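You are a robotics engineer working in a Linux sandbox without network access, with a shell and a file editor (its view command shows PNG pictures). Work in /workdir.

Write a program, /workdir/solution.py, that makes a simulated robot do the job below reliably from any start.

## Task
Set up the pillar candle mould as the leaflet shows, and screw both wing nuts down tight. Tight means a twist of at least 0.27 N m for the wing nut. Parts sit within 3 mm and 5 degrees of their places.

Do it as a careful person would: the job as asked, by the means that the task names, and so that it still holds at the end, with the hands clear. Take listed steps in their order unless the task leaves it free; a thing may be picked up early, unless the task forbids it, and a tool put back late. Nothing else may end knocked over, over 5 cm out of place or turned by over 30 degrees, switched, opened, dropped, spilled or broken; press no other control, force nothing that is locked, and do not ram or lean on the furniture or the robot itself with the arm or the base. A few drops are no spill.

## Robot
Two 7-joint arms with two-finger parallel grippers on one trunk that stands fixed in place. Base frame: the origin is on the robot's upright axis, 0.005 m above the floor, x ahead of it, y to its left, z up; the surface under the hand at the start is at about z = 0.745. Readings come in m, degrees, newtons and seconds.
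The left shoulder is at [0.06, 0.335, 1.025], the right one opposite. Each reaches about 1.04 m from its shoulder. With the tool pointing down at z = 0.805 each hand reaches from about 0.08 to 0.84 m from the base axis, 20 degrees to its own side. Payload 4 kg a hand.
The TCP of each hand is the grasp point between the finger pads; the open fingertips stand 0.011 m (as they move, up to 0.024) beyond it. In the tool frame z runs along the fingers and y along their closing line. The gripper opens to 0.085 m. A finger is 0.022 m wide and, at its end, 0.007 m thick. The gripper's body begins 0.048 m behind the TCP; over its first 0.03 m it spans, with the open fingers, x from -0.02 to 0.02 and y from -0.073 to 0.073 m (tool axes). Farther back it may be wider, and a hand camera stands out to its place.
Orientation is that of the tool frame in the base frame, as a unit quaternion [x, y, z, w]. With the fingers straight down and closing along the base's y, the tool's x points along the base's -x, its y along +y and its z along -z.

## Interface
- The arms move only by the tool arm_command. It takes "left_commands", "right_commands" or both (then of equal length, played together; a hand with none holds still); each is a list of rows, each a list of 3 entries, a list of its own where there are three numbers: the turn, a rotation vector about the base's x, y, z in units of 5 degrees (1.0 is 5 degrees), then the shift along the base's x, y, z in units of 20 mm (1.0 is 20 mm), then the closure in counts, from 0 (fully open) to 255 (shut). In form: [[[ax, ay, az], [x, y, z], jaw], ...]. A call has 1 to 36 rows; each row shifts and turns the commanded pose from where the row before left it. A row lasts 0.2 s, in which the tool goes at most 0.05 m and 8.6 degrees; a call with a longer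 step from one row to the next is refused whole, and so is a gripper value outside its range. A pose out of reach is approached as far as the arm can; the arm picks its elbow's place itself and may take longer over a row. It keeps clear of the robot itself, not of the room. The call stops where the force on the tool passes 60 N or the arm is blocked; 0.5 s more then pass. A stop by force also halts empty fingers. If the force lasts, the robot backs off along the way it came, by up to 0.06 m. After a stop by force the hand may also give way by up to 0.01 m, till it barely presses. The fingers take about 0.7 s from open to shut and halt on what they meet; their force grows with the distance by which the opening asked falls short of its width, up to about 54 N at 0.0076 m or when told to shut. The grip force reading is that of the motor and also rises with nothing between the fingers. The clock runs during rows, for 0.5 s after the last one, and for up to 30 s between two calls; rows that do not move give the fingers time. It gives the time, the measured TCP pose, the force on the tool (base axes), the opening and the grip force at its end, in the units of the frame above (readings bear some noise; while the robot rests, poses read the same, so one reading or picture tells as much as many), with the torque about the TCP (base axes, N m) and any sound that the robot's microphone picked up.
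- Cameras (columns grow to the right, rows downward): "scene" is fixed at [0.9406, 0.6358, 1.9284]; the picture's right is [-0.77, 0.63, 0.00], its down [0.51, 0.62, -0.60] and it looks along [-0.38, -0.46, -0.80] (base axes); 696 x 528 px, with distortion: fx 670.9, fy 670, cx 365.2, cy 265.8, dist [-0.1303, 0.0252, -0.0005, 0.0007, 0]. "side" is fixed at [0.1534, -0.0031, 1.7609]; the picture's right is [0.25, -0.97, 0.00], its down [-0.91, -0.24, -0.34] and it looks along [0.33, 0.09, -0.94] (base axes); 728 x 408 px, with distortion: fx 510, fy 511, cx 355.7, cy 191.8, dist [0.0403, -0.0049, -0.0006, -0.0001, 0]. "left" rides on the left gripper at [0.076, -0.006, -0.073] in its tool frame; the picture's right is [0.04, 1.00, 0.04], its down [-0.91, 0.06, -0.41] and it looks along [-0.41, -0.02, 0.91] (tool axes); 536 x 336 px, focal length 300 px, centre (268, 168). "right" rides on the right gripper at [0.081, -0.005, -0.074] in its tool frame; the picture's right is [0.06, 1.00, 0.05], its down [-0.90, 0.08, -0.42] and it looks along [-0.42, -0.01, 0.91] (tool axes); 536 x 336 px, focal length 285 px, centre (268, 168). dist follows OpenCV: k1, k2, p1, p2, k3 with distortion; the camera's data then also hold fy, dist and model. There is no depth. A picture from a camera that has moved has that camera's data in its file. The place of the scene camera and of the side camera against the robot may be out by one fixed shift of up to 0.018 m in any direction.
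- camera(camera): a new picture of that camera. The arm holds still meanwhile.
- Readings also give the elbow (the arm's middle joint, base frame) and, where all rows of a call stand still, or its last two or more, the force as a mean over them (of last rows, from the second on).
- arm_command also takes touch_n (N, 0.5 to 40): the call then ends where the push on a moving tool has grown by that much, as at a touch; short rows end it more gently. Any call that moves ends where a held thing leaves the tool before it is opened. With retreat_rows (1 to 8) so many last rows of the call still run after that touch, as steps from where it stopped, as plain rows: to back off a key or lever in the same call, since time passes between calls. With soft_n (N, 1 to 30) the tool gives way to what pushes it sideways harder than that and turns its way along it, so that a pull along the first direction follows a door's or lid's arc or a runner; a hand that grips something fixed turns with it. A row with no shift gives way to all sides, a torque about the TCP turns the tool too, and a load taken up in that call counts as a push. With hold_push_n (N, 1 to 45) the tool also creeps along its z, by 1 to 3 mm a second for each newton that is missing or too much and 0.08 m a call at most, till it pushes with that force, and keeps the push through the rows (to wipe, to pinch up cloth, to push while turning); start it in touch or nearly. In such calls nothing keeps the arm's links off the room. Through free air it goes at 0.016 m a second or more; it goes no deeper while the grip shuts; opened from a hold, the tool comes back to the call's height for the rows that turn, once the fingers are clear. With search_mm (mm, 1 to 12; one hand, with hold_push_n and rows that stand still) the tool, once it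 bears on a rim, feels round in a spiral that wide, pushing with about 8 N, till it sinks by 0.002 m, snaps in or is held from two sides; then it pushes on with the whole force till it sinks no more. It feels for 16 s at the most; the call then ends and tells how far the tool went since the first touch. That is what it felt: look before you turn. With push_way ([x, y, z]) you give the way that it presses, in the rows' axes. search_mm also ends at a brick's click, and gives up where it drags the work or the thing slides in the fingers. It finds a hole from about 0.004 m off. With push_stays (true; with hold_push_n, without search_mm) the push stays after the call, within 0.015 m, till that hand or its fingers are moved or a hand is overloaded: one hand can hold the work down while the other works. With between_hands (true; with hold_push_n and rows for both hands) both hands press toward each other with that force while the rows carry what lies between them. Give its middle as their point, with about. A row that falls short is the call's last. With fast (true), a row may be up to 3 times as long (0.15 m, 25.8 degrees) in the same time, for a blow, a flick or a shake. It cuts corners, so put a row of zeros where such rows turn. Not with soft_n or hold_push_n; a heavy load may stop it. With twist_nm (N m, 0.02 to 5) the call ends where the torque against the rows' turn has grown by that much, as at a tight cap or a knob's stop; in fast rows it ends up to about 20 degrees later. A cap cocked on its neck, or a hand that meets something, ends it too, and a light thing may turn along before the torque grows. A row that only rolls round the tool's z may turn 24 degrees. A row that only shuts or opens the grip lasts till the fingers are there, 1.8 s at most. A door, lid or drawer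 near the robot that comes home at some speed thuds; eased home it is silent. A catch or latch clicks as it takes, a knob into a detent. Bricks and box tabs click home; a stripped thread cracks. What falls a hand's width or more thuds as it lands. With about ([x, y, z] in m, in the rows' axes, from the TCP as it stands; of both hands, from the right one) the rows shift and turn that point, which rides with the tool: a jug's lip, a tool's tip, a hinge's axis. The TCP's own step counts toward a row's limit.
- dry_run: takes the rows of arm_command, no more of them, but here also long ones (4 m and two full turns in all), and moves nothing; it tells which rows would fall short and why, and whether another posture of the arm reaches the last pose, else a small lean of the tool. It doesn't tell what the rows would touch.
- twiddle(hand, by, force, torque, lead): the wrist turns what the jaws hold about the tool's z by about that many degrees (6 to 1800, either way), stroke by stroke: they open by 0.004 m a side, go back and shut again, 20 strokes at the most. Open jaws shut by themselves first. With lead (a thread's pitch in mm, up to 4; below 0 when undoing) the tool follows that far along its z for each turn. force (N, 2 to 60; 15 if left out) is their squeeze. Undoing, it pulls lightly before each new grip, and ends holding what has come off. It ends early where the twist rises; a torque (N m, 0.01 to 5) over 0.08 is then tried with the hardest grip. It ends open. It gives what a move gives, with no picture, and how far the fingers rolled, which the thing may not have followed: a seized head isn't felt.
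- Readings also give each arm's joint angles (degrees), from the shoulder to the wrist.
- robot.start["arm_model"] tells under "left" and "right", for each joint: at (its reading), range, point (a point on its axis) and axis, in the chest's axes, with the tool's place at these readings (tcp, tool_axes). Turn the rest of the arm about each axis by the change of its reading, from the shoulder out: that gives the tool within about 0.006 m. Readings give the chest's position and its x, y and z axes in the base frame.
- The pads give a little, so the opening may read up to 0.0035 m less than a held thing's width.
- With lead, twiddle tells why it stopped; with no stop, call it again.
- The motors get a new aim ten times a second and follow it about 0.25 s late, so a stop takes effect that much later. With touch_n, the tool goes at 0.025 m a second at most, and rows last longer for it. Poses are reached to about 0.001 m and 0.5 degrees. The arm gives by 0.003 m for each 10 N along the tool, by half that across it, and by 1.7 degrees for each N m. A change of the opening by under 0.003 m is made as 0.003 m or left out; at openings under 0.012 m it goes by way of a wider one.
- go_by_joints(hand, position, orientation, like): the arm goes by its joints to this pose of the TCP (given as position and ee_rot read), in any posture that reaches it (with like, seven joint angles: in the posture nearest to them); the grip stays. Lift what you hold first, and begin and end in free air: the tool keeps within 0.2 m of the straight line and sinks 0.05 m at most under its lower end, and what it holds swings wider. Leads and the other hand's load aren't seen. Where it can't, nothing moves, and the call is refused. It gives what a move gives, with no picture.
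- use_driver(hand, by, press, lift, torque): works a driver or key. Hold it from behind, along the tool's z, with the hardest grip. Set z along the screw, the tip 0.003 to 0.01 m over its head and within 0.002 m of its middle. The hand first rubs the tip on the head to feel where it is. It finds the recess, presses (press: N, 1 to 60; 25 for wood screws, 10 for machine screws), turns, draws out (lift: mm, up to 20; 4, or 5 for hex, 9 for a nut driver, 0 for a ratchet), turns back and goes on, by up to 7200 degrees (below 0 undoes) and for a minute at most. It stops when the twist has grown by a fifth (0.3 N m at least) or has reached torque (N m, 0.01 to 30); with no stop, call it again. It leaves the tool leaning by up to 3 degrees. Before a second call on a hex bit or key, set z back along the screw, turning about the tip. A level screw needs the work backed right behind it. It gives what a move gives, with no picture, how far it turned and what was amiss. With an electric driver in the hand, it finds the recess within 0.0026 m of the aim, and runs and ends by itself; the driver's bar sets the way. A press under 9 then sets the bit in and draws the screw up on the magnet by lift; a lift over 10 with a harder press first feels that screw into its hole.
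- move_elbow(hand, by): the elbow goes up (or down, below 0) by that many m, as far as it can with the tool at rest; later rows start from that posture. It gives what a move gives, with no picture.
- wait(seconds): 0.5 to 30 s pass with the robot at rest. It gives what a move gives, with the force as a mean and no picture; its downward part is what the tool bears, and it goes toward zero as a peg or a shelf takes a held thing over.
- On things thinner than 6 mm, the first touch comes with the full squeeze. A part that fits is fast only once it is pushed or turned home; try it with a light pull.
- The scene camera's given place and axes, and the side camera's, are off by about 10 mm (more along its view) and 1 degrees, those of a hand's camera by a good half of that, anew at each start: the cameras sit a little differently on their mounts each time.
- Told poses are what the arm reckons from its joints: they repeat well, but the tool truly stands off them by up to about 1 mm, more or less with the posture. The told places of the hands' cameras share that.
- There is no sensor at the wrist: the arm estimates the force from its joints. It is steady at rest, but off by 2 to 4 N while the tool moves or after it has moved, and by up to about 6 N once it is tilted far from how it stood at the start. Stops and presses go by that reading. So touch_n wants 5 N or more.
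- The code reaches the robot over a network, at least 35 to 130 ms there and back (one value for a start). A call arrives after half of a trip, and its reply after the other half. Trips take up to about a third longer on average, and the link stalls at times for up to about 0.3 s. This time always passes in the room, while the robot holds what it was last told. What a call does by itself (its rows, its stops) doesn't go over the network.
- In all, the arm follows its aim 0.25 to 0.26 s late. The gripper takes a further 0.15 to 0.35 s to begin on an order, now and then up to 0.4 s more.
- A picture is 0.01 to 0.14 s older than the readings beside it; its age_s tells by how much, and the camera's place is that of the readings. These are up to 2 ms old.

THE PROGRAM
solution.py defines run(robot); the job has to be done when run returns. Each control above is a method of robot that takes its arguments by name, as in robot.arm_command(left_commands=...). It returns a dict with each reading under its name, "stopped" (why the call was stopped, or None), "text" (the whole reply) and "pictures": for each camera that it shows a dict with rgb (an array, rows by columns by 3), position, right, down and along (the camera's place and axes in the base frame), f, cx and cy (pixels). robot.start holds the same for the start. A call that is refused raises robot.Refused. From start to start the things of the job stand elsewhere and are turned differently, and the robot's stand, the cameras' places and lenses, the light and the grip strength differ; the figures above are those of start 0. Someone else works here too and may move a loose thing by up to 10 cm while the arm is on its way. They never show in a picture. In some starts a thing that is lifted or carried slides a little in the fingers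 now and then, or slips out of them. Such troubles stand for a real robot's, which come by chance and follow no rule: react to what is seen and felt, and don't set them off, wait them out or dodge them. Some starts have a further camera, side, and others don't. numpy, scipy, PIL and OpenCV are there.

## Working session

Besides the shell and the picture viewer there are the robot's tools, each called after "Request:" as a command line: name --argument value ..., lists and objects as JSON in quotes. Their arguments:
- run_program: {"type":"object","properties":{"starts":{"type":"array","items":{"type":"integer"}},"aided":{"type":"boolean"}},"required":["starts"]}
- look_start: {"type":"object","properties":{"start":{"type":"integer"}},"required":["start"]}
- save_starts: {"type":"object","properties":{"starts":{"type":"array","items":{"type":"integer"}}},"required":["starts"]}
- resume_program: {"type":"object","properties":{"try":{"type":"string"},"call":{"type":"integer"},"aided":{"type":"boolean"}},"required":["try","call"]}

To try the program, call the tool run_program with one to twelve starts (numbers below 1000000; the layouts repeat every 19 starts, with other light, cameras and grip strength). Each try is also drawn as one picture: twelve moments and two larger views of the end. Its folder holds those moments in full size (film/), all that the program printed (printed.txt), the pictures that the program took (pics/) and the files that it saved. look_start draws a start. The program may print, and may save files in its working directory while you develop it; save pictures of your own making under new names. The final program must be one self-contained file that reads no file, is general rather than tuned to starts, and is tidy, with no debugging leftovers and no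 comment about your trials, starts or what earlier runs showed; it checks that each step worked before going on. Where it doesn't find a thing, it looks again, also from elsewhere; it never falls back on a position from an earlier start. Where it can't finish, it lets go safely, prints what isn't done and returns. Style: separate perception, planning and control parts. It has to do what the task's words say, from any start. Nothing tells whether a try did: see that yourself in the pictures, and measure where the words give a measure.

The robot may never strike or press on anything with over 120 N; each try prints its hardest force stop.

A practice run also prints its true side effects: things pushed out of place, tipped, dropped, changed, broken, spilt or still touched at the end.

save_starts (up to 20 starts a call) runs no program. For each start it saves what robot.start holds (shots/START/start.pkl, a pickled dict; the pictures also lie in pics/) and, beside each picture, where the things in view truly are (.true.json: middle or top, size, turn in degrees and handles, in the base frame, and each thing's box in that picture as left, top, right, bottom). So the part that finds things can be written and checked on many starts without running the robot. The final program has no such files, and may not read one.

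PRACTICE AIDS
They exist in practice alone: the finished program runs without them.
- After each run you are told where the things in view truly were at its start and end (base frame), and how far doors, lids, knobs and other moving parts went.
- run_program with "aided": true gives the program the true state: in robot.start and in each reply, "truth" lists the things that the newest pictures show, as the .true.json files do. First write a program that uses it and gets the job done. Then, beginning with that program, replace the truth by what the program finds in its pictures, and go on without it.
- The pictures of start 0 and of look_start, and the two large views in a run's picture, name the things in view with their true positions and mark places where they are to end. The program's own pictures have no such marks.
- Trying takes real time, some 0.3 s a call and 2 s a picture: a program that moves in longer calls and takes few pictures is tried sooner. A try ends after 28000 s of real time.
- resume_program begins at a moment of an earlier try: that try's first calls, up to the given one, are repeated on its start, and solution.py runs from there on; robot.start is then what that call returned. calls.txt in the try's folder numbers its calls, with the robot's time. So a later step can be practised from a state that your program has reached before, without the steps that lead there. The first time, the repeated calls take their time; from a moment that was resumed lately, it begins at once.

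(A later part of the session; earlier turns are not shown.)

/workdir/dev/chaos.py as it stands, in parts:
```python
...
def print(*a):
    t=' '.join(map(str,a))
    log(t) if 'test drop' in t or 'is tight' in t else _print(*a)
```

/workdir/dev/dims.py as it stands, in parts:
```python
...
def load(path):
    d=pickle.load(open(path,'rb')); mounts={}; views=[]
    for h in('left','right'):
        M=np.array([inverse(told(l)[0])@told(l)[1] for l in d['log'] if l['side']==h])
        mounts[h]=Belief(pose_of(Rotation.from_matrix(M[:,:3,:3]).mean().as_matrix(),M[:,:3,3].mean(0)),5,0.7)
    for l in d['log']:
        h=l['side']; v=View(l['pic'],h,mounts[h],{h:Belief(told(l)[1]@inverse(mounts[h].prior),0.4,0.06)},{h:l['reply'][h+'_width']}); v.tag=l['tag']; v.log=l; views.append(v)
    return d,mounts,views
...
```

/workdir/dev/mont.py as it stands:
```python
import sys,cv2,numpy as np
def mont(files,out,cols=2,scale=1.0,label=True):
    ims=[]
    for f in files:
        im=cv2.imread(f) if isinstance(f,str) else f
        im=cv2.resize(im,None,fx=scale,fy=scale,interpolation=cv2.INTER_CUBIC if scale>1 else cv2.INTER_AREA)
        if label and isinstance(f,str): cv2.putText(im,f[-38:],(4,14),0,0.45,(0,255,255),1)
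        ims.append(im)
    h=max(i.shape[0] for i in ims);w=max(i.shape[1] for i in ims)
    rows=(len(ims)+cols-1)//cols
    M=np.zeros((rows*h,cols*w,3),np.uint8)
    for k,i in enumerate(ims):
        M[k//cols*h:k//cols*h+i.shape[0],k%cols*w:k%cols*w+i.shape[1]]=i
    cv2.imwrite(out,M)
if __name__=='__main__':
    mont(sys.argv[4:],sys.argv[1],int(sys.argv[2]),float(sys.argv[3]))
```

```bash
cd /workdir; cat dev/src/c_parts.py; ls runs/027_start73/ov | sed -n 40,75p; ls runs/027_start73/pics | wc -l; sed -n 335,385p runs/027_start73/calls.txt | cut -c1-200
```

```text
# ======================================================================
# Models: the kit, the gripper and the furniture, in millimetres
# ======================================================================

POST_X, STUD_TOP, THREAD_TOP, BAR_TOP, PITCH, BOARD = 62.0, 131.0, 129.0, 122.0, 1.25, 11.5


def base_shape():
    shape = Shape(3).prism(*block(170, 96, (0, 12))).circle(0, 22.2, 12)
    shape.loop(oblong(80.6, 74.6, 20)).loop(oblong(80.6, 74.6, 12))
    shape.loop(oblong(60.6, 54.6, 20)).loop(oblong(57, 51, 12))
    for side in (-1, 1):
        x = side * POST_X
        shape.solid(*block((side * 28.3, side * 40.3), 74.6, (12, 20)))
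        shape.solid(*block(80.6, (side * 25.3, side * 37.3), (12, 20)))
        shape.solid(ring(10, 12, 8) + X * x, ring(10, 17, 8) + X * x)
        shape.rod(x, (7.5, 7.5), (17, 112)).circle(x, 7.5, 112)
        shape.rod(x, (3.95, 3.95), (112, STUD_TOP - 1)).circle(x, 3, STUD_TOP)
    return shape


def pin_shape():
    shape = Shape(2).rod(0, (21.1, 21.1), (0, 3)).circle(0, 21.1, 3)
    return shape.rod(0, (2, 2), (3, 113.5)).rod(0, (2, 0.7), (113.5, 118))


def half_shape():
    def rim(x, y, z):
        return np.array([[0, -y, z], [x, -y, z], [x, y, z], [0, y, z]], float)

    shape = Shape(3).solid(*block((18, 22), 50, (0, 96.4))).solid(*block((18, 28), 50, (0, 44.8)))
    arc = np.array([heading(angle) * 18 for angle in np.linspace(-90, 90, 11)])
    for a, b in zip(arc, arc[1:]):
        wall = np.array([a, [20.7, a[1], 0], [20.7, b[1], 0], b])
        shape.solid(wall, wall + Z * 99.8)
    for line in (rim(20.7, 23.7, 99.8), rim(22, 25, 96.4), rim(28, 25, 0), arc, arc + Z * 99.8):
        shape.lines(line[:-1], line[1:])
    for side in (-1, 1):
        y, lip = side * 25, side * 18
        shape.solid(*block((0, 22), (lip, y), (0, 96.4))).solid(*block((0, 20.7), (lip, side * 23.7), (96, 99.8)))
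        shape.lines([[0, y, 0], [0, lip, 0], [22, y, 44.8], [28, y, 0]],
                    [[0, y, 96.4], [0, lip, 99.8], [22, y, 96.4], [28, y, 44.8]])
    return shape.loop(oblong((22, 28), 50, 44.8))


def band_shape():
    shape = Shape(3).lines(*block(51.2, 57.2, (0, 22)))
    for side, z in ((-1, 0), (1, 22)):
        shape.solid(*block((side * 22.6, side * 25.6), 57.2, (0, 22)))
        shape.solid(*block(51.2, (side * 25.6, side * 28.6), (0, 22)))
        shape.loop(oblong(51.2, 57.2, z)).loop(oblong(45.2, 51.2, z))
    return shape


def bar_shape():
    shape = Shape(3).prism(*block(152, 20, (0, 10))).circle(0, 3.9, 10)
    return shape.circle(POST_X, 5.7, 10).circle(-POST_X, 5.7, 10)


def nut_shape():
    shape = Shape(1.4).rod(0, (8.5, 7), (0, 11))
    shape.circle(0, 8.5, 0).circle(0, 5, 0).circle(0, 7, 11).circle(0, 4.2, 11)
    wing = np.array([[6.7, 0, 12], [11.1, 0, 20], [16, 0, 21.9], [19.5, 0, 19.1], [19.5, 0, 13.2],
                     [13, 0, 4], [7.9, 0, 2.5]])
    for side in (-1, 1):
        shape.prism(wing * [side, 1, 1] - Y * 1.7, wing * [side, 1, 1] + Y * 1.7)
    return shape


def fingertip(width):
    """How far the fingertips stand beyond the TCP at this opening, both in metres."""
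    return np.sqrt(0.05715 ** 2 - (width / 2 - 0.005) ** 2) - 0.0321


def pad_outline(width_mm, y):
    tip = fingertip(width_mm * MM) / MM
    return np.array([[-11, y, tip - 37.5], [-11, y, tip - 3.2], [-8.3, y, tip],
                     [8.3, y, tip], [11, y, tip - 3.2], [11, y, tip - 37.5]])


@lru_cache(maxsize=None)
def fingers_shape(width_mm):
    """Both fingers with their linkage; only the pads have edges to be seen."""
    shape, inner, tip = Shape(3), width_mm / 2, fingertip(width_mm * MM) / MM
    for side in (-1, 1):
        face, back = (pad_outline(width_mm, side * (inner + depth)) for depth in (0.2, 6.9))
        shape.lines(face[:-1], face[1:]).lines(back[3:5], back[4:]).lines(face[3::2], back[3::2])
        shape.solid(*block(22, (face[0, 1], back[0, 1]), (tip - 37.5, tip)))
        levels = [oblong(x, (side * y0, side * y1), z) for x, y0, y1, z in (
            (20, inner + 6, inner + 12, tip - 4), (22, inner + 6, inner + 17, tip - 36),
            (28, inner + 2, inner + 31, tip - 36), (40, inner + 2, inner + 33, tip - 44), (40, 5, 72, -78))]
        for low, high in ((0, 1), (2, 3), (3, 4)):
            shape.solid(levels[low], levels[high])
    return shape


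def fingers(width):
    return fingers_shape(round(width / MM * 4) / 4)


def palm_shape():
    """The gripper's body and the wrist, with the cameras on them."""
    shape = Shape(8).solid(*block(40, 40, (-78, -48))).solid(oblong(64, 80, -62), oblong(76, 90, -100))
    shape.solid(ring(42, -100, 10), ring(42, -135, 10)).solid(ring(48, -135, 10), ring(48, -250, 10))
    shape.solid(ring(48, -250, 10), ring(60, -360, 10))
    shape.solid(*block((58, 106), 54, (-118, -70))).solid(*block((-55, 70), 40, (-125, -80)))
    return shape.solid(*block((30, 94), 92, (-168, -138)))


def leaflet_shape():
    """A sheet that leans back on its stand; the origin is the middle of its lower edge, x points behind it."""
    side = np.array([[0, 0, 0], [123, 0, 265], [193, 0, 0]], float)
    left, right = side + Y * 210, side - Y * 210
    return Shape(8).solid(left, right).loop(np.array([left[0], left[1], right[1], right[0]]))


def sticks_shape(length, width):
    """The two sticks that keep the bar off a wooden board of this size."""
    shape = Shape(3)
    for side in (-width, width):
        shape.prism(*block((0.18 * length, 0.394 * length), (0.136 * side, 0.168 * side), (BOARD, BOARD + 8)))
    return shape


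PALM = palm_shape()


@dataclass
class Hold:
    """Two opposite faces to grip: the point between them, the closing line and their distance (mm).

    The fingertips reach past the point by one of the depths, best first, and stand aside by one of the offsets.
    """
    point: tuple
    closing: np.ndarray
    width: float
    depths: tuple
    offsets: tuple = ()
    cost: float = 0.0


@dataclass(eq=False)
class Kind:
    """One kind of part.

    lies are the attitudes in which it rests and seats its places on the base; entry leads from a seat to
    just outside it. Let go with a tilt of up to slack degrees about its x, it still falls upright.
    """
    name: str
    scale: float
    shape: Shape
    lies: list
    holds: list
    seats: list
    entry: np.ndarray
    symmetries: list
    squeeze: float = 1.0
    slack: float = 0.0
    screwed: bool = False

    def resting(self, attitude):
        """The pose in this attitude with the middle over the origin and the lowest point on its level."""
        middle, skin = apply(attitude, self.shape.middle), apply(attitude, self.shape.skin)
        return shift(-np.r_[middle[:2], skin[:, 2].min()]) @ attitude

    def levelled(self, pose):
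        """The pose, set upright if it nearly is."""
        pose = min((pose @ same for same in self.symmetries), key=lambda other: round(tilt_of(other)))
        upright = about(apply(pose, self.shape.middle), swing(pose[:3, 2], Z)) @ pose
        return upright if np.linalg.norm(apply(upright - pose, self.shape.skin), axis=1).max() < 2 * MM else pose

    def sits(self, offset):
        """Whether a part with this pose against its seat is properly in it; a nut may be anywhere on its thread."""
        way = apply(offset, self.shape.middle) - self.shape.middle
        if self.screwed:
            return np.linalg.norm(way * [1, 1, 0.25]) < 2.5 * MM and tilt_of(offset) < 4
        return np.linalg.norm(way) < 2.5 * MM and apart(offset, np.eye(4))[1] < 4

    def body(self, pose, *doubt):
        return Body(self.name, self.shape, Belief(pose, *doubt))


def make_kit(scale):
    """The kinds of parts by name, in the order of the leaflet."""
    def kind(name, shape, lies, holds, seats, entry, turns, **traits):
        shape, mm = shape.scaled(scale), scale * MM
        seats = [turn(Z, yaw) @ shift([x * mm, 0, z * mm]) for x, z, yaw in seats]
        symmetries = [np.eye(4)] + [about(shape.middle * Z, rotation) for rotation in turns]
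        return name, Kind(name, scale, shape, [np.eye(4)] + lies, holds, seats, entry * mm, symmetries, **traits)

    any_side = [turn(axis, 180) for axis in (X, Y, Z)]
    pin_holds = [Hold((0, 0, z), heading(way), 4, (14, 7, 3), cost=cost)
                 for z, cost in ((92, 0), (65, 2), (40, 3)) for way in range(0, 180, 30)]
    half_holds = [Hold((14, 0, 80), Y, 50, (14, 8, 2), (2.5,)), Hold((14, 0, 50), Y, 50, (8, 2), cost=2),
                  Hold((14, 0, 20), Y, 50, (14,), cost=3),
                  *(Hold((11, y, 75), X, 22, (12, 6), cost=4) for y in (-21.5, 21.5))]
    band_holds = [Hold((0, 0, 11), Y, 57.2, (2, -2), (8,)), Hold((0, 0, 11), X, 51.2, (2, -2), (8,), cost=0.5),
                  *(Hold((0, y, 11), Y, 3, (2, -2), cost=6) for y in (-27.1, 27.1))]
    bar_holds = [*(Hold((x, 0, 5), Y, 20, (3.8, 2), cost=abs(x) / 12) for x in (0, 12, -12, 24, -24, 37, -37)),
                 Hold((0, 0, 5), Z, 10, (3, 0, -4), cost=3)]
    nut_holds = [Hold((0, 0, 16), X, 39, (10, 3.5, 2.7, 2, 1.3), (4, 6.5, 8)),
                 *(Hold((0, 0, 16), heading(roll), 38.6, abs(roll) / 3 + np.array([2, 1, 0]), (7,), cost=3)
                   for roll in (-15, -8, 8, 15))]
    nut_lies = [turn(X, tilt) @ turn(Z, roll)
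                for tilt, roll in ((114, 0), (96, 0), (138, 0), (180, 0), (88, 20), (88, -20))]
    return dict([
        kind("pin", pin_shape(), [turn(X, 100)], pin_holds, [(0, 8, 0)], Z * 19,
             [turn(Z, yaw) for yaw in range(30, 360, 30)]),
        kind("half", half_shape(), [turn(Y, -90), turn(Y, 93), turn(X, 90), turn(X, -90), turn(X, 180)], half_holds,
             [(0.35, 12, 0), (0.35, 12, 180)], Z * 15 + X * 3.5, []),
        kind("band", band_shape(), [turn(X, 90), turn(Y, 90)], band_holds, [(0, 56.8, 0)], Z * 62, any_side,
             squeeze=5 * MM),
        kind("bar", bar_shape(), [turn(X, 90)], bar_holds, [(0, 112, 0)], Z * 26, any_side, slack=50),
        kind("nut", nut_shape(), nut_lies, nut_holds, [(POST_X, THREAD_TOP, 0), (POST_X, THREAD_TOP, 180)], Z * 9,
             [turn(Z, 180)], slack=26, screwed=True)])


0293_040_confirm.jpg
0311_041_reloc.jpg
0311_042_reloc.jpg
0318_043_confirm.jpg
0339_044_reloc.jpg
0339_045_reloc.jpg
0345_046_confirm.jpg
0354_047_load.jpg
0354_048_mould.jpg
0360_049_load.jpg
0360_050_mould.jpg
0366_051_load.jpg
0366_052_mould.jpg
0372_053_load.jpg
0372_054_mould.jpg
0378_055_load.jpg
0378_056_mould.jpg
0398_057_reloc.jpg
0398_058_reloc.jpg
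0404_059_confirm.jpg
0413_060_load.jpg
0413_061_mould.jpg
0419_062_load.jpg
0419_063_mould.jpg
0425_064_load.jpg
0425_065_mould.jpg
0431_066_load.jpg
0431_067_mould.jpg
0437_068_load.jpg
0437_069_mould.jpg
0457_070_reloc.jpg
0457_071_reloc.jpg
0463_072_confirm.jpg
0472_073_load.jpg
0472_074_mould.jpg
0478_075_load.jpg
388
335 576.0 s arm_command
336 578.6 s go_by_joints
337 580.0 s arm_command
338 580.8 s arm_command
339 580.9 s camera
340 582.7 s arm_command
341 583.5 s arm_command
342 589.1 s go_by_joints
343 590.3 s arm_command
344 591.1 s arm_command
345 591.1 s camera
346 592.2 s arm_command
347 594.8 s arm_command
348 596.8 s arm_command
349 599.9 s arm_command
350 603.2 s go_by_joints
351 606.0 s arm_command
352 606.9 s arm_command
353 607.7 s arm_command
354 607.8 s camera
355 609.1 s arm_command
356 609.9 s go_by_joints
357 611.6 s arm_command
358 612.4 s arm_command
359 613.2 s arm_command
360 613.3 s camera
361 614.5 s arm_command
362 615.2 s go_by_joints
363 617.0 s arm_command
364 617.8 s arm_command
365 618.6 s arm_command
366 618.6 s camera
367 619.8 s arm_command
368 620.6 s go_by_joints
369 622.4 s arm_command
370 623.1 s arm_command
371 623.9 s arm_command
372 624.0 s camera
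373 625.2 s arm_command
374 626.0 s go_by_joints
375 627.7 s arm_command
376 628.5 s arm_command
377 629.2 s arm_command
378 629.3 s camera
379 630.6 s arm_command
380 631.4 s go_by_joints
381 633.0 s arm_command
382 633.8 s arm_command
383 635.0 s arm_command
384 638.4 s go_by_joints
385 644.0 s arm_command
```

```bash
cd /workdir; grep -n "plan\|seat\|CHAOS\|Setback\|stock" runs/027_start73/ov/log.txt | cut -c1-200 | head -40; ls runs/027_start73/ov | grep "^027\|^026"; python3 dev/mont.py view/c73.png 4 1.5 runs/027_start73/ov/0266* runs/027_start73/ov/0278* runs/027_start73/ov/0354* runs/027_start73/ov/0360*
```

```text
1:#50 87s stock ['band [517.8 -291.5] t0', 'bar [708.4 -322.4] t24', 'half [654.7 141.3] t0', 'half [763.5 97.2] t0', 'pin [772.7 283.5] t0', 'nut [664.5 -396.1] t114', 'nut [625.3 -395.3] t102']
3:#56 111s plan left w4.0 lean 7>8 seat 0 to [591.2 -95. 750.4] t0 0s
6:#67 128s CHAOS pin 0.73 [662.1 -8.9 875.8] to goal [-70.4 -85.3 -106.5]
8:Setback: test drop pin.
9:#78 141s stock ['pin [659.7 -12.2] t4']
11:#86 150s plan right w4.0 lean 0>0 seat 0 to [591.6 -95. 750.7] t0 0s
17:#113 191s seat True pin 0.87 [-0.1 0.1 0.2] err [0.1 0.6 -0.1] t0/0 mould True 0.76 [-0.2 0. -0.2] 0.1 err [-0. 0.7 -1.3]
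18:A pin is in its seat.
20:#123 204s plan left w49.5 lean 0>0 seat 0 to [590.7 -94.2 754.2] t0 0s
23:#134 230s CHAOS half 0.35 [652.6 56.6 894.] to goal [-66.2 -151.8 -125.]
25:Setback: test drop half.
26:#145 242s stock ['half [591.3 6.6] t86']
28:#151 250s plan left w49.5 lean 7>7 seat 0 to [590.7 -94.2 754.2] t0 0s
31:#162 266s CHAOS half 0.35 [722.4 9.6 896.1] to goal [-130.7 -104.5 -126.1]
33:Setback: test drop half.
34:#173 280s stock ['half [769.2 -108.5] t90']
37:#184 300s plan left rough w50.5 lean 19>19 seat None to [623.5 204.3 781.8] t86 1s
40:Setback: the half is no longer where it was.
41:#201 334s seat False half 0.43 [0.6 -67.7 -43.4] err [0.3 -26.1 0.7] t86/86 mould True 0.80 [-0.3 1. 0.5] -0.1 err [0. -0.3 -0.9] pin 0.84
43:#201 334s plan left rough w50.4 lean 3>3 seat None to [623.8 204.2 781.9] t87 1s
48:#226 373s plan left w49.5 lean 37>53 seat None to [610. 162.9 754.] t0 1s
53:#252 427s plan left w49.5 lean 0>0 seat 1 to [591.4 -95.4 754.6] t0 0s
59:#278 468s seat True half 0.82 [-0. -0.1 0.3] err [0. -1.1 0.6] t0/0 mould True 0.84 [-0.4 -0.1 0.4] -0.0 err [0.3 -0.5 -0.7] pin 0.73
60:A half is in its seat.
62:#286 483s plan right w49.5 lean 7>8 seat None to [792.8 -64.7 742.5] t90 2s
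67:#311 525s plan left w49.5 lean 44>45 seat None to [706.9 158. 754.] t0 2s
72:#339 581s plan left w49.5 lean 0>0 seat 0 to [590.9 -95.4 754.8] t0 0s
91:Setback: the half does not go into its seat.
94:#398 659s plan left w49.5 lean 0>0 seat 0 to [590.8 -95.7 754.5] t0 0s
113:Setback: the half does not go into its seat.
116:#457 742s plan left w49.5 lean 0>0 seat 0 to [591.6 -96.1 754.4] t0 0s
135:Setback: the half does not go into its seat.
138:#516 823s plan left w49.5 lean 0>0 seat 0 to [591.3 -95.8 754.5] t0 0s
157:Setback: the half does not go into its seat.
160:#576 898s plan left w49.5 lean 0>0 seat 0 to [591.1 -95.9 754.5] t0 0s
179:Setback: the half does not go into its seat.
182:#635 981s plan left w49.5 lean 15>15 seat 0 to [591.6 -96. 754.5] t0 0s
201:Setback: the half does not go into its seat.
204:#695 1063s plan left w49.5 lean 0>0 seat 0 to [591.1 -95.5 754.4] t0 0s
223:Setback: the half does not go into its seat.
0266_034_load.jpg
0266_035_mould.jpg
0278_036_seat.jpg
0278_037_seat.jpg
```

View /workdir/view/c73.png

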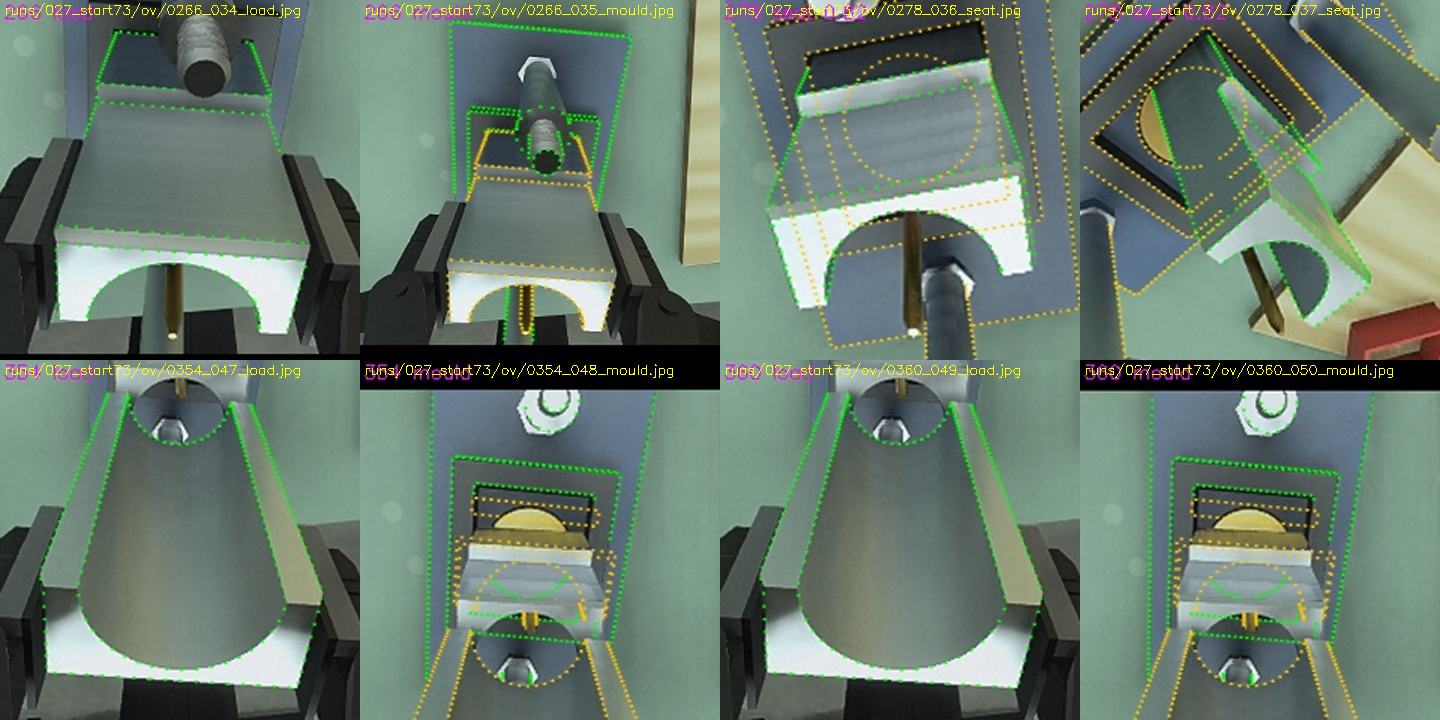

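```bash
cd /workdir; cat > /tmp/c73.py <<'E'
import pickle,numpy as np
np.set_printoptions(precision=1,suppress=True,linewidth=200)
d=pickle.load(open('runs/027_start73/tape.pkl','rb'))
for i,(n,k,r) in enumerate(d['rec'],1):
    if 268<=i<=356 and not isinstance(r,str):
        T=[(np.array(t['centre'])*1e3,t.get('tilt')) for t in r.get('truth',[]) if t['name']=='mould half']
        print(i,n,k.get('hand',[a for a in k if 'comm' in a]),np.array(r['left_position'])*1e3,np.array(r['right_position'])*1e3,r.get('stopped'),T if n=='camera' else '')
E
python3 /tmp/c73.py | cut -c1-230
```

```text
268 arm_command ['left_commands'] [605.5 -98.9 843.1] [ 222.1 -328.7 1124.9] stopped in row 4 (left hand): the force on the tool changed by as much as was asked; the commanded pose now lies on the row's line, as far along as the t
269 arm_command ['left_commands'] [605.5 -99.  843.1] [ 222.1 -328.8 1124.9] None 
270 arm_command ['left_commands'] [605.1 -99.2 888.2] [ 222.1 -328.8 1124.8] None 
271 arm_command ['left_commands'] [605.  -99.6 931.8] [ 222.1 -328.7 1124.8] None 
272 arm_command ['left_commands'] [604.5 -98.8 932.2] [ 222.1 -328.8 1124.9] None 
273 go_by_joints left [595.3 -95.9 894.2] [ 222.1 -328.8 1124.8] None 
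274 arm_command ['left_commands'] [595.4 -96.  893.7] [ 222.  -328.8 1124.9] None Traceback (most recent call last):
  File "/tmp/c73.py", line 7, in <module>
    print(i,n,k.get('hand',[a for a in k if 'comm' in a]),np.array(r['left_position'])*1e3,np.array(r['right_position'])*1e3,r.get('stopped'),T if n=='camera' else '')
                                                                   ~^^^^^^^^^^^^^^^^^
KeyError: 'left_position'
```

```bash
cd /workdir; cat > /tmp/c73.py <<'E'
import pickle,numpy as np
np.set_printoptions(precision=0,suppress=True,linewidth=200)
d=pickle.load(open('runs/027_start73/tape.pkl','rb'))
for i,(n,k,r) in enumerate(d['rec'],1):
    if 275<=i<=356 and not isinstance(r,str):
        if n=='camera': print(i,[(np.array(t['centre'])*1e3,t.get('tilt')) for t in r.get('truth',[]) if t['name']=='mould half'])
        elif n=='go_by_joints' or r['stopped']:
            h=k.get('hand') or [a for a in k if 'comm' in a][0].split('_')[0]
            print(i,n,h,np.array(r[h+'_position'])*1e3,(r.get('stopped') or '')[:20],np.array(r[h+'_elbow'])*1e3)
E
python3 /tmp/c73.py | cut -c1-200
```

```text
275 [(array([ 769., -108.,  757.]), 90), (array([605., -98., 804.]), 0)]
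276 go_by_joints left [598. -75. 891.]  [ 345.  180. 1295.]
278 [(array([ 769., -108.,  757.]), 90), (array([605., -98., 804.]), 0)]
280 go_by_joints left [740. -94. 900.]  [ 405.  157. 1193.]
283 [(array([ 769., -108.,  757.]), 90), (array([605., -98., 804.]), 0)]
284 go_by_joints left [728. -59. 819.]  [ 417.  271. 1240.]
286 [(array([ 769., -108.,  757.]), 90), (array([605., -98., 804.]), 0)]
288 go_by_joints left [ 222.  329. 1125.]  [-118.  333. 1406.]
290 go_by_joints right [ 733. -107.  819.]  [ 423. -236. 1216.]
293 [(array([ 769., -108.,  757.]), 90), (array([605., -98., 804.]), 0)]
298 go_by_joints right [722. -24. 830.]  [ 413. -154. 1172.]
306 go_by_joints right [704. -17. 824.]  [ 349.  -69. 1186.]
308 [(array([750., -39., 757.]), 90), (array([605., -98., 804.]), 0)]
309 go_by_joints right [766. -25. 846.]  [ 422. -240. 1219.]
311 [(array([750., -39., 757.]), 90), (array([605., -98., 804.]), 0)]
313 go_by_joints right [ 222. -329. 1125.]  [-118. -335. 1406.]
315 go_by_joints left [692.  -6. 814.]  [ 350.  190. 1295.]
318 [(array([750., -39., 757.]), 90), (array([605., -98., 804.]), 0)]
325 go_by_joints left [695. 139. 926.]  [ 369.  153. 1249.]
327 arm_command left [696. 138. 844.] stopped in row 4 (le [ 388.  143. 1211.]
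332 go_by_joints left [742. 145. 896.]  [ 401.  226. 1249.]
334 [(array([700., 147., 804.]), 0), (array([589., -95., 804.]), 0)]
336 go_by_joints left [714. 211. 902.]  [ 409.  275. 1253.]
339 [(array([700., 147., 804.]), 0), (array([589., -95., 804.]), 0)]
342 go_by_joints left [700. 146. 901.]  [ 401.  236. 1252.]
345 [(array([700., 147., 804.]), 0), (array([589., -95., 804.]), 0)]
350 go_by_joints left [573. -91. 981.]  [ 337.  110. 1253.]
351 arm_command left [574. -91. 942.] stopped in row 11 (l [ 335.  113. 1257.]
354 [(array([574., -91., 911.]), 0), (array([589., -95., 804.]), 0)]
356 go_by_joints left [574. -91. 956.]  [ 335.  113. 1258.]
```

```bash
cd /workdir; cat dev/src/a_geometry.py dev/src/b_shape.py dev/src/e_kinematics.py
```

```text
import contextlib
import copy
import heapq
import itertools
from dataclasses import dataclass
from functools import cached_property, lru_cache

import cv2
import numpy as np
from scipy import ndimage
from scipy.spatial import ConvexHull
from scipy.spatial.transform import Rotation

cv2.setNumThreads(1)

MM = 1e-3
X, Y, Z = np.eye(3)


class Trouble(Exception):
    """A step did not work out."""


# ======================================================================
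# Geometry: poses are 4 x 4 matrices, lengths metres, angles degrees
# ======================================================================

def unit(v):
    return v / (np.linalg.norm(v, axis=-1, keepdims=True) + 1e-12)


def pose_of(axes=np.eye(3), origin=(0, 0, 0)):
    pose = np.eye(4)
    pose[:3, :3], pose[:3, 3] = axes, origin
    return pose


def shift(by):
    return pose_of(origin=by)


def turn(axis, degrees):
    return pose_of(cv2.Rodrigues(np.asarray(axis, float) * np.radians(degrees))[0])


def inverse(pose):
    return pose_of(pose[:3, :3].T, -pose[:3, :3].T @ pose[:3, 3])


def apply(pose, points):
    return points @ pose[:3, :3].T + pose[:3, 3]


def nudge(twist):
    """The pose for three shifts and a rotation vector in radians."""
    return pose_of(cv2.Rodrigues(np.asarray(twist[3:], float))[0], twist[:3])


def twist_of(pose):
    return np.r_[pose[:3, 3], Rotation.from_matrix(pose[:3, :3]).as_rotvec()]


def apart(a, b):
    """Distance and angle between two poses."""
    twist = twist_of(inverse(a) @ b)
    return np.linalg.norm(twist[:3]), np.degrees(np.linalg.norm(twist[3:]))


def angle_between(u, v):
    return np.degrees(np.arccos(np.clip(unit(u) @ unit(v), -1, 1)))


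def tilt_of(pose):
    return angle_between(pose[:3, 2], Z)


def swing(u, v):
    """The shortest turn that takes direction u to direction v."""
    axis = np.cross(u, v)
    if np.linalg.norm(axis) < 1e-9:
        axis = np.cross(u, Y if abs(unit(u)[1]) < 0.9 else X)
    return turn(unit(axis), angle_between(u, v))


def about(point, rotation):
    return shift(point) @ rotation @ shift(-point)


def heading(degrees):
    return np.array([np.cos(np.radians(degrees)), np.sin(np.radians(degrees)), 0])


class Shape:
    """A union of convex solids, with the edges that show in a picture. Built in millimetres."""

    def __init__(self, step):
        self.step = step
        self.planes, self.starts, self.corners = np.zeros((0, 4)), [], []
        self.skin, self.bounds, self.middle, self.radius = np.zeros((0, 3)), np.zeros((2, 3)), np.zeros(3), 0.0
        self.points, self.tangents = np.zeros((0, 3)), np.zeros((0, 3))
        self.rods = np.zeros((0, 5))

    def _along(self, a, b, ends):
        count = max(1, int(np.ceil(np.linalg.norm(b - a) / self.step - 0.01)))
        at = np.linspace(0, 1, count + 1) if ends else (np.arange(count) + 0.5) / count
        return a + at[:, None] * (b - a)

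    def _measured(self):
        self.bounds = np.array([self.skin.min(axis=0), self.skin.max(axis=0)])
        self.middle = self.bounds.mean(axis=0)
        self.radius = np.linalg.norm(self.skin - self.middle, axis=1).max()
        return self

    def solid(self, low, high):
        """The convex solid between two matching rings of corners."""
        planes = ConvexHull(np.r_[low, high]).equations
        planes = planes[np.unique(planes.round(4) + 0.0, axis=0, return_index=True)[1]]
        self.starts.append(len(self.planes))
        self.corners.append(np.r_[low, high] * MM)
        self.planes = np.r_[self.planes, planes * [1, 1, 1, MM]]
        for first, second in ((low, np.roll(low, 1, 0)), (high, np.roll(high, 1, 0)), (low, high)):
            self.skin = np.vstack([self.skin] + [self._along(a, b, True)[1:] * MM for a, b in zip(first, second)])
        return self._measured()

    def lines(self, starts, ends):
        for a, b in zip(np.asarray(starts, float), np.asarray(ends, float)):
            points = self._along(a, b, False)
            self.points = np.r_[self.points, points * MM]
            self.tangents = np.r_[self.tangents, np.tile(unit(b - a), (len(points), 1))]
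        return self

    def loop(self, corners):
        return self.lines(corners, np.roll(corners, 1, 0))

    def prism(self, low, high):
        return self.solid(low, high).loop(low).loop(high).lines(low, high)

    def circle(self, x, radius, z):
        points = ring(radius, 0, max(10, int(2 * np.pi * radius / self.step)))
        self.tangents = np.r_[self.tangents, unit(np.cross(Z, points))]
        self.points = np.r_[self.points, (points + [x, 0, z]) * MM]
        return self

    def rod(self, x, radii, heights):
        """An upright cylinder or cone, whose outline depends on the view."""
        low, high = np.c_[[x, x], [0, 0], heights, radii].astype(float)
        places = self._along(low, high, False) * MM
        slope = (radii[1] - radii[0]) / (heights[1] - heights[0])
        self.rods = np.r_[self.rods, np.c_[places, np.full(len(places), slope)]]
        return self.solid(*(ring(r, z, 12) + X * x for r, z in zip(radii, heights)))

    def scaled(self, factor):
        other = copy.copy(self)
        other.planes, other.rods = self.planes * [1, 1, 1, factor], self.rods * ([factor] * 4 + [1])
        other.corners = [corners * factor for corners in self.corners]
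        other.skin, other.points = self.skin * factor, self.points * factor
        return other._measured()

    def moved(self, pose):
        """The shape after a shift and a turn about the upright."""
        other = copy.copy(self)
        other.planes = self.planes @ inverse(pose)
        other.rods = np.c_[apply(pose, self.rods[:, :3]), self.rods[:, 3:]]
        other.corners = [apply(pose, corners) for corners in self.corners]
        other.skin, other.points = apply(pose, self.skin), apply(pose, self.points)
        other.tangents = self.tangents @ pose[:3, :3].T
        return other._measured()

    def distance(self, points, cap):
        """The least distance of the points from the shape, at most cap; below 0 inside it."""
        near = points[((points > self.bounds[0] - cap) & (points < self.bounds[1] + cap)).all(axis=1)]
        if not len(near):
            return cap
        heights = near @ self.planes[:, :3].T + self.planes[:, 3]
        return min(cap, np.maximum.reduceat(heights, self.starts, axis=1).min())

    def hides(self, eye, points, grown):
        """Which points the shape, grown by so much, hides from the eye."""
        rays, middle = points - eye, self.middle - eye
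        hidden = (rays @ middle) ** 2 > (rays * rays).sum(axis=1) * (middle @ middle - (self.radius + abs(grown)) ** 2)
        if hidden.any():
            rates = rays[hidden] @ self.planes[:, :3].T + 1e-12
            meets = (grown - self.planes[:, 3] - self.planes[:, :3] @ eye) / rates
            enters = np.maximum.reduceat(np.where(rates < 0, meets, 0), self.starts, axis=1)
            leaves = np.minimum.reduceat(np.where(rates > 0, meets, 1), self.starts, axis=1)
            hidden[hidden] = (enters < leaves).any(axis=1)
        return hidden

    def edges_from(self, eye):
        """Points and directions of the edges that show from the eye."""
        points, tangents = [self.points], [self.tangents]
        axis, radius, slope = self.rods[:, :3], self.rods[:, 3:4], self.rods[:, 4:]
        level = (eye - axis) * [1, 1, 0]
        cos = (radius + slope * (eye[2] - axis[:, 2:])) / (np.linalg.norm(level, axis=1, keepdims=True) + 1e-9)
        shown = abs(cos[:, 0]) < 0.95
        for sign in (-1, 1):
            out = unit(level) * cos + sign * np.cross(Z, unit(level)) * np.sqrt(np.clip(1 - cos ** 2, 0, 1))
            points.append((axis + radius * out)[shown])
            tangents.append(unit(Z + slope * out)[shown])
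        points, tangents = np.vstack(points), np.vstack(tangents)
        shown = ~self.hides(eye, points, -0.08 * MM)
        return points[shown], tangents[shown]

    def sketch_from(self, eye):
        """A few of the edge points that show from about this side."""
        return sketch(self, tuple(np.round(unit(eye - self.middle) * 7)))


@lru_cache(maxsize=4000)
def sketch(shape, side):
    points, tangents = shape.edges_from(shape.middle + unit(np.array(side)) * (0.2 + 2 * shape.radius))
    few = np.unique(np.linspace(0, len(points) - 1, 60).astype(int))
    return points[few], tangents[few]


def ring(radius, z, count, start=0.0):
    return np.array([heading(start + 360 * i / count) * radius + Z * z for i in range(count)])


def oblong(xs, ys, z):
    """The corners of a level rectangle; a single number stands for a span about 0."""
    (x0, x1), (y0, y1) = ((-v / 2, v / 2) if np.isscalar(v) else v for v in (xs, ys))
    return np.array([[x0, y0, z], [x1, y0, z], [x1, y1, z], [x0, y1, z]], float)


def block(xs, ys, zs):
    return oblong(xs, ys, zs[0]), oblong(xs, ys, zs[1])


# ======================================================================
# Planning: postures, ways, views and grasps
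# ======================================================================

class Kinematics:
    """Closed-form kinematics of one arm, with the elbow up."""

    TWISTS = np.arange(-105.0, 106.0, 15.0)

    def __init__(self, model, chest):
        points = np.array(model["point"] + [model["tcp"]])
        axes = unit(np.array(model["axis"]))
        tool = np.array(model["tool_axes"]).T
        for i, at in enumerate(model["at"]):
            back = turn(axes[i], -at)[:3, :3]
            points[i + 1:] = (points[i + 1:] - points[i]) @ back.T + points[i]
            axes[i + 1:] = axes[i + 1:] @ back.T
            tool = back @ tool
        self.signs = np.sign(axes.sum(axis=1))
        self.tool = np.round(tool)
        self.shoulder = np.r_[points[0, :2], points[1, 2]] + chest
        self.outward = np.sign(self.shoulder[1])
        self.offsets = points[2, 1] - points[0, 1], points[5, 1] - points[2, 1]
        self.upper, self.fore, self.hand = np.diff(points[[1, 3, 5, 7], 2])
        self.limits = np.array(model["range"]) + [3, -3]
        self.limits[3, 0], self.limits[6] = 8, (-155, 155)
        self.elbow_room = 0.055

    def forward(self, joints):
        a = np.asarray(joints) * self.signs
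        return (shift(self.shoulder) @ turn(Z, a[0]) @ turn(Y, a[1]) @ shift(Y * self.offsets[0]) @ turn(Z, a[2])
                @ shift(Y * self.offsets[1] + Z * self.upper) @ turn(Y, a[3]) @ shift(Z * self.fore)
                @ turn(Z, a[4]) @ turn(Y, a[5]) @ turn(Z, a[6]) @ pose_of(self.tool, Z * self.hand))

    def roll_of(self, tool):
        """How far a tool that points down is turned clockwise from the middle of its range."""
        out = (tool[:3, 3] - self.shoulder) * [1, 1, 0]
        return np.degrees(np.arctan2(-out @ tool[:3, 1], out @ tool[:3, 0]))

    def postures(self, tools):
        """Joints and discomfort (infinite out of reach) for each tool pose and each twist of the upper arm."""
        tools = np.asarray(tools)
        a, b = self.offsets
        wrist = (tools[:, :3, 3] - tools[:, :3, 2] * self.hand - self.shoulder)[:, None]
        t3 = np.broadcast_to(np.radians(self.TWISTS) * self.signs[2], (len(tools), len(self.TWISTS)))
        s3, c3 = np.sin(t3), np.cos(t3)
        rest = (wrist ** 2).sum(-1) - a * a - b * b - self.upper ** 2 - self.fore ** 2 - 2 * a * b * c3
        cos_part, sin_part = 2 * self.upper * self.fore, 2 * a * self.fore * s3
        with np.errstate(invalid="ignore"):
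            t4 = np.arctan2(sin_part, cos_part) + np.arccos(rest / np.hypot(cos_part, sin_part))
            out = self.fore * np.sin(t4)
            vx, vy, vz = out * c3 - b * s3, a + out * s3 + b * c3, self.upper + self.fore * np.cos(t4)
            t2 = np.arccos(wrist[..., 2] / np.hypot(vx, vz)) - np.arctan2(vx, vz)
            t1 = np.arctan2(wrist[..., 1], wrist[..., 0]) - np.arctan2(vy, vx * np.cos(t2) + vz * np.sin(t2))
            upper = self._turns(2, t1) @ self._turns(1, t2) @ self._turns(2, t3)
            m = np.swapaxes(upper @ self._turns(1, t4), -1, -2) @ (tools[:, None, :3, :3] @ self.tool.T)
            flip = np.where(abs(np.arctan2(m[..., 1, 2], m[..., 0, 2])) > 2, -1, 1)
            t5 = np.arctan2(flip * m[..., 1, 2], flip * m[..., 0, 2])
            t6 = flip * np.arccos(np.clip(m[..., 2, 2], -1, 1))
            t7 = np.arctan2(flip * m[..., 2, 1], -flip * m[..., 2, 0])
            joints = np.degrees(np.stack([t1, t2, t3, t4, t5, t6, t7], -1)) * self.signs
            return joints, self._discomfort(joints, upper[..., 2] * self.upper, wrist)

    def _discomfort(self, joints, elbow, wrist):
        margins = np.minimum(joints - self.limits[:, 0], self.limits[:, 1] - joints)
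        side = unit(np.cross(Z, wrist))
        swivel = np.degrees(np.arctan2((elbow * side).sum(-1), (elbow * np.cross(unit(wrist), side)).sum(-1)))
        discomfort = (((swivel * self.outward - 10) / 45) ** 2 + (joints[..., 6] / 200) ** 2
                      + 2 * (np.clip(1 - margins / 20, 0, 1) ** 2).sum(-1))
        elbow_out = elbow[..., 1] * self.outward
        from_parked_hand = np.hypot(wrist[..., 0] - 0.19, wrist[..., 1] + 2 * self.shoulder[1])
        possible = ((margins.min(-1) > 0) & (elbow_out < self.elbow_room) & (elbow[..., 2] > 0)
                    & (from_parked_hand > 0.19)
                    & (wrist[..., 0] > 0.05) & (abs(swivel) < 70) & (abs(joints[..., 0]) < 110))
        return np.where(possible, discomfort, np.inf)

    @staticmethod
    def _turns(axis, angles):
        i, j = (axis + 1) % 3, (axis + 2) % 3
        m = np.zeros(angles.shape + (3, 3))
        m[..., axis, axis] = 1
        m[..., i, i] = m[..., j, j] = np.cos(angles)
        m[..., j, i] = np.sin(angles)
        m[..., i, j] = -m[..., j, i]
        return m

    def solve(self, tools, near=None, stride=120.0):
        """The best posture for each tool pose and its cost, which counts the joints' way from near."""
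        joints, cost = self.postures(tools)
        if near is not None:
            cost = cost + np.nan_to_num(abs(joints - near)).max(axis=-1) / stride
        best = np.arange(len(joints)), cost.argmin(axis=1)
        return joints[best], cost[best]
```

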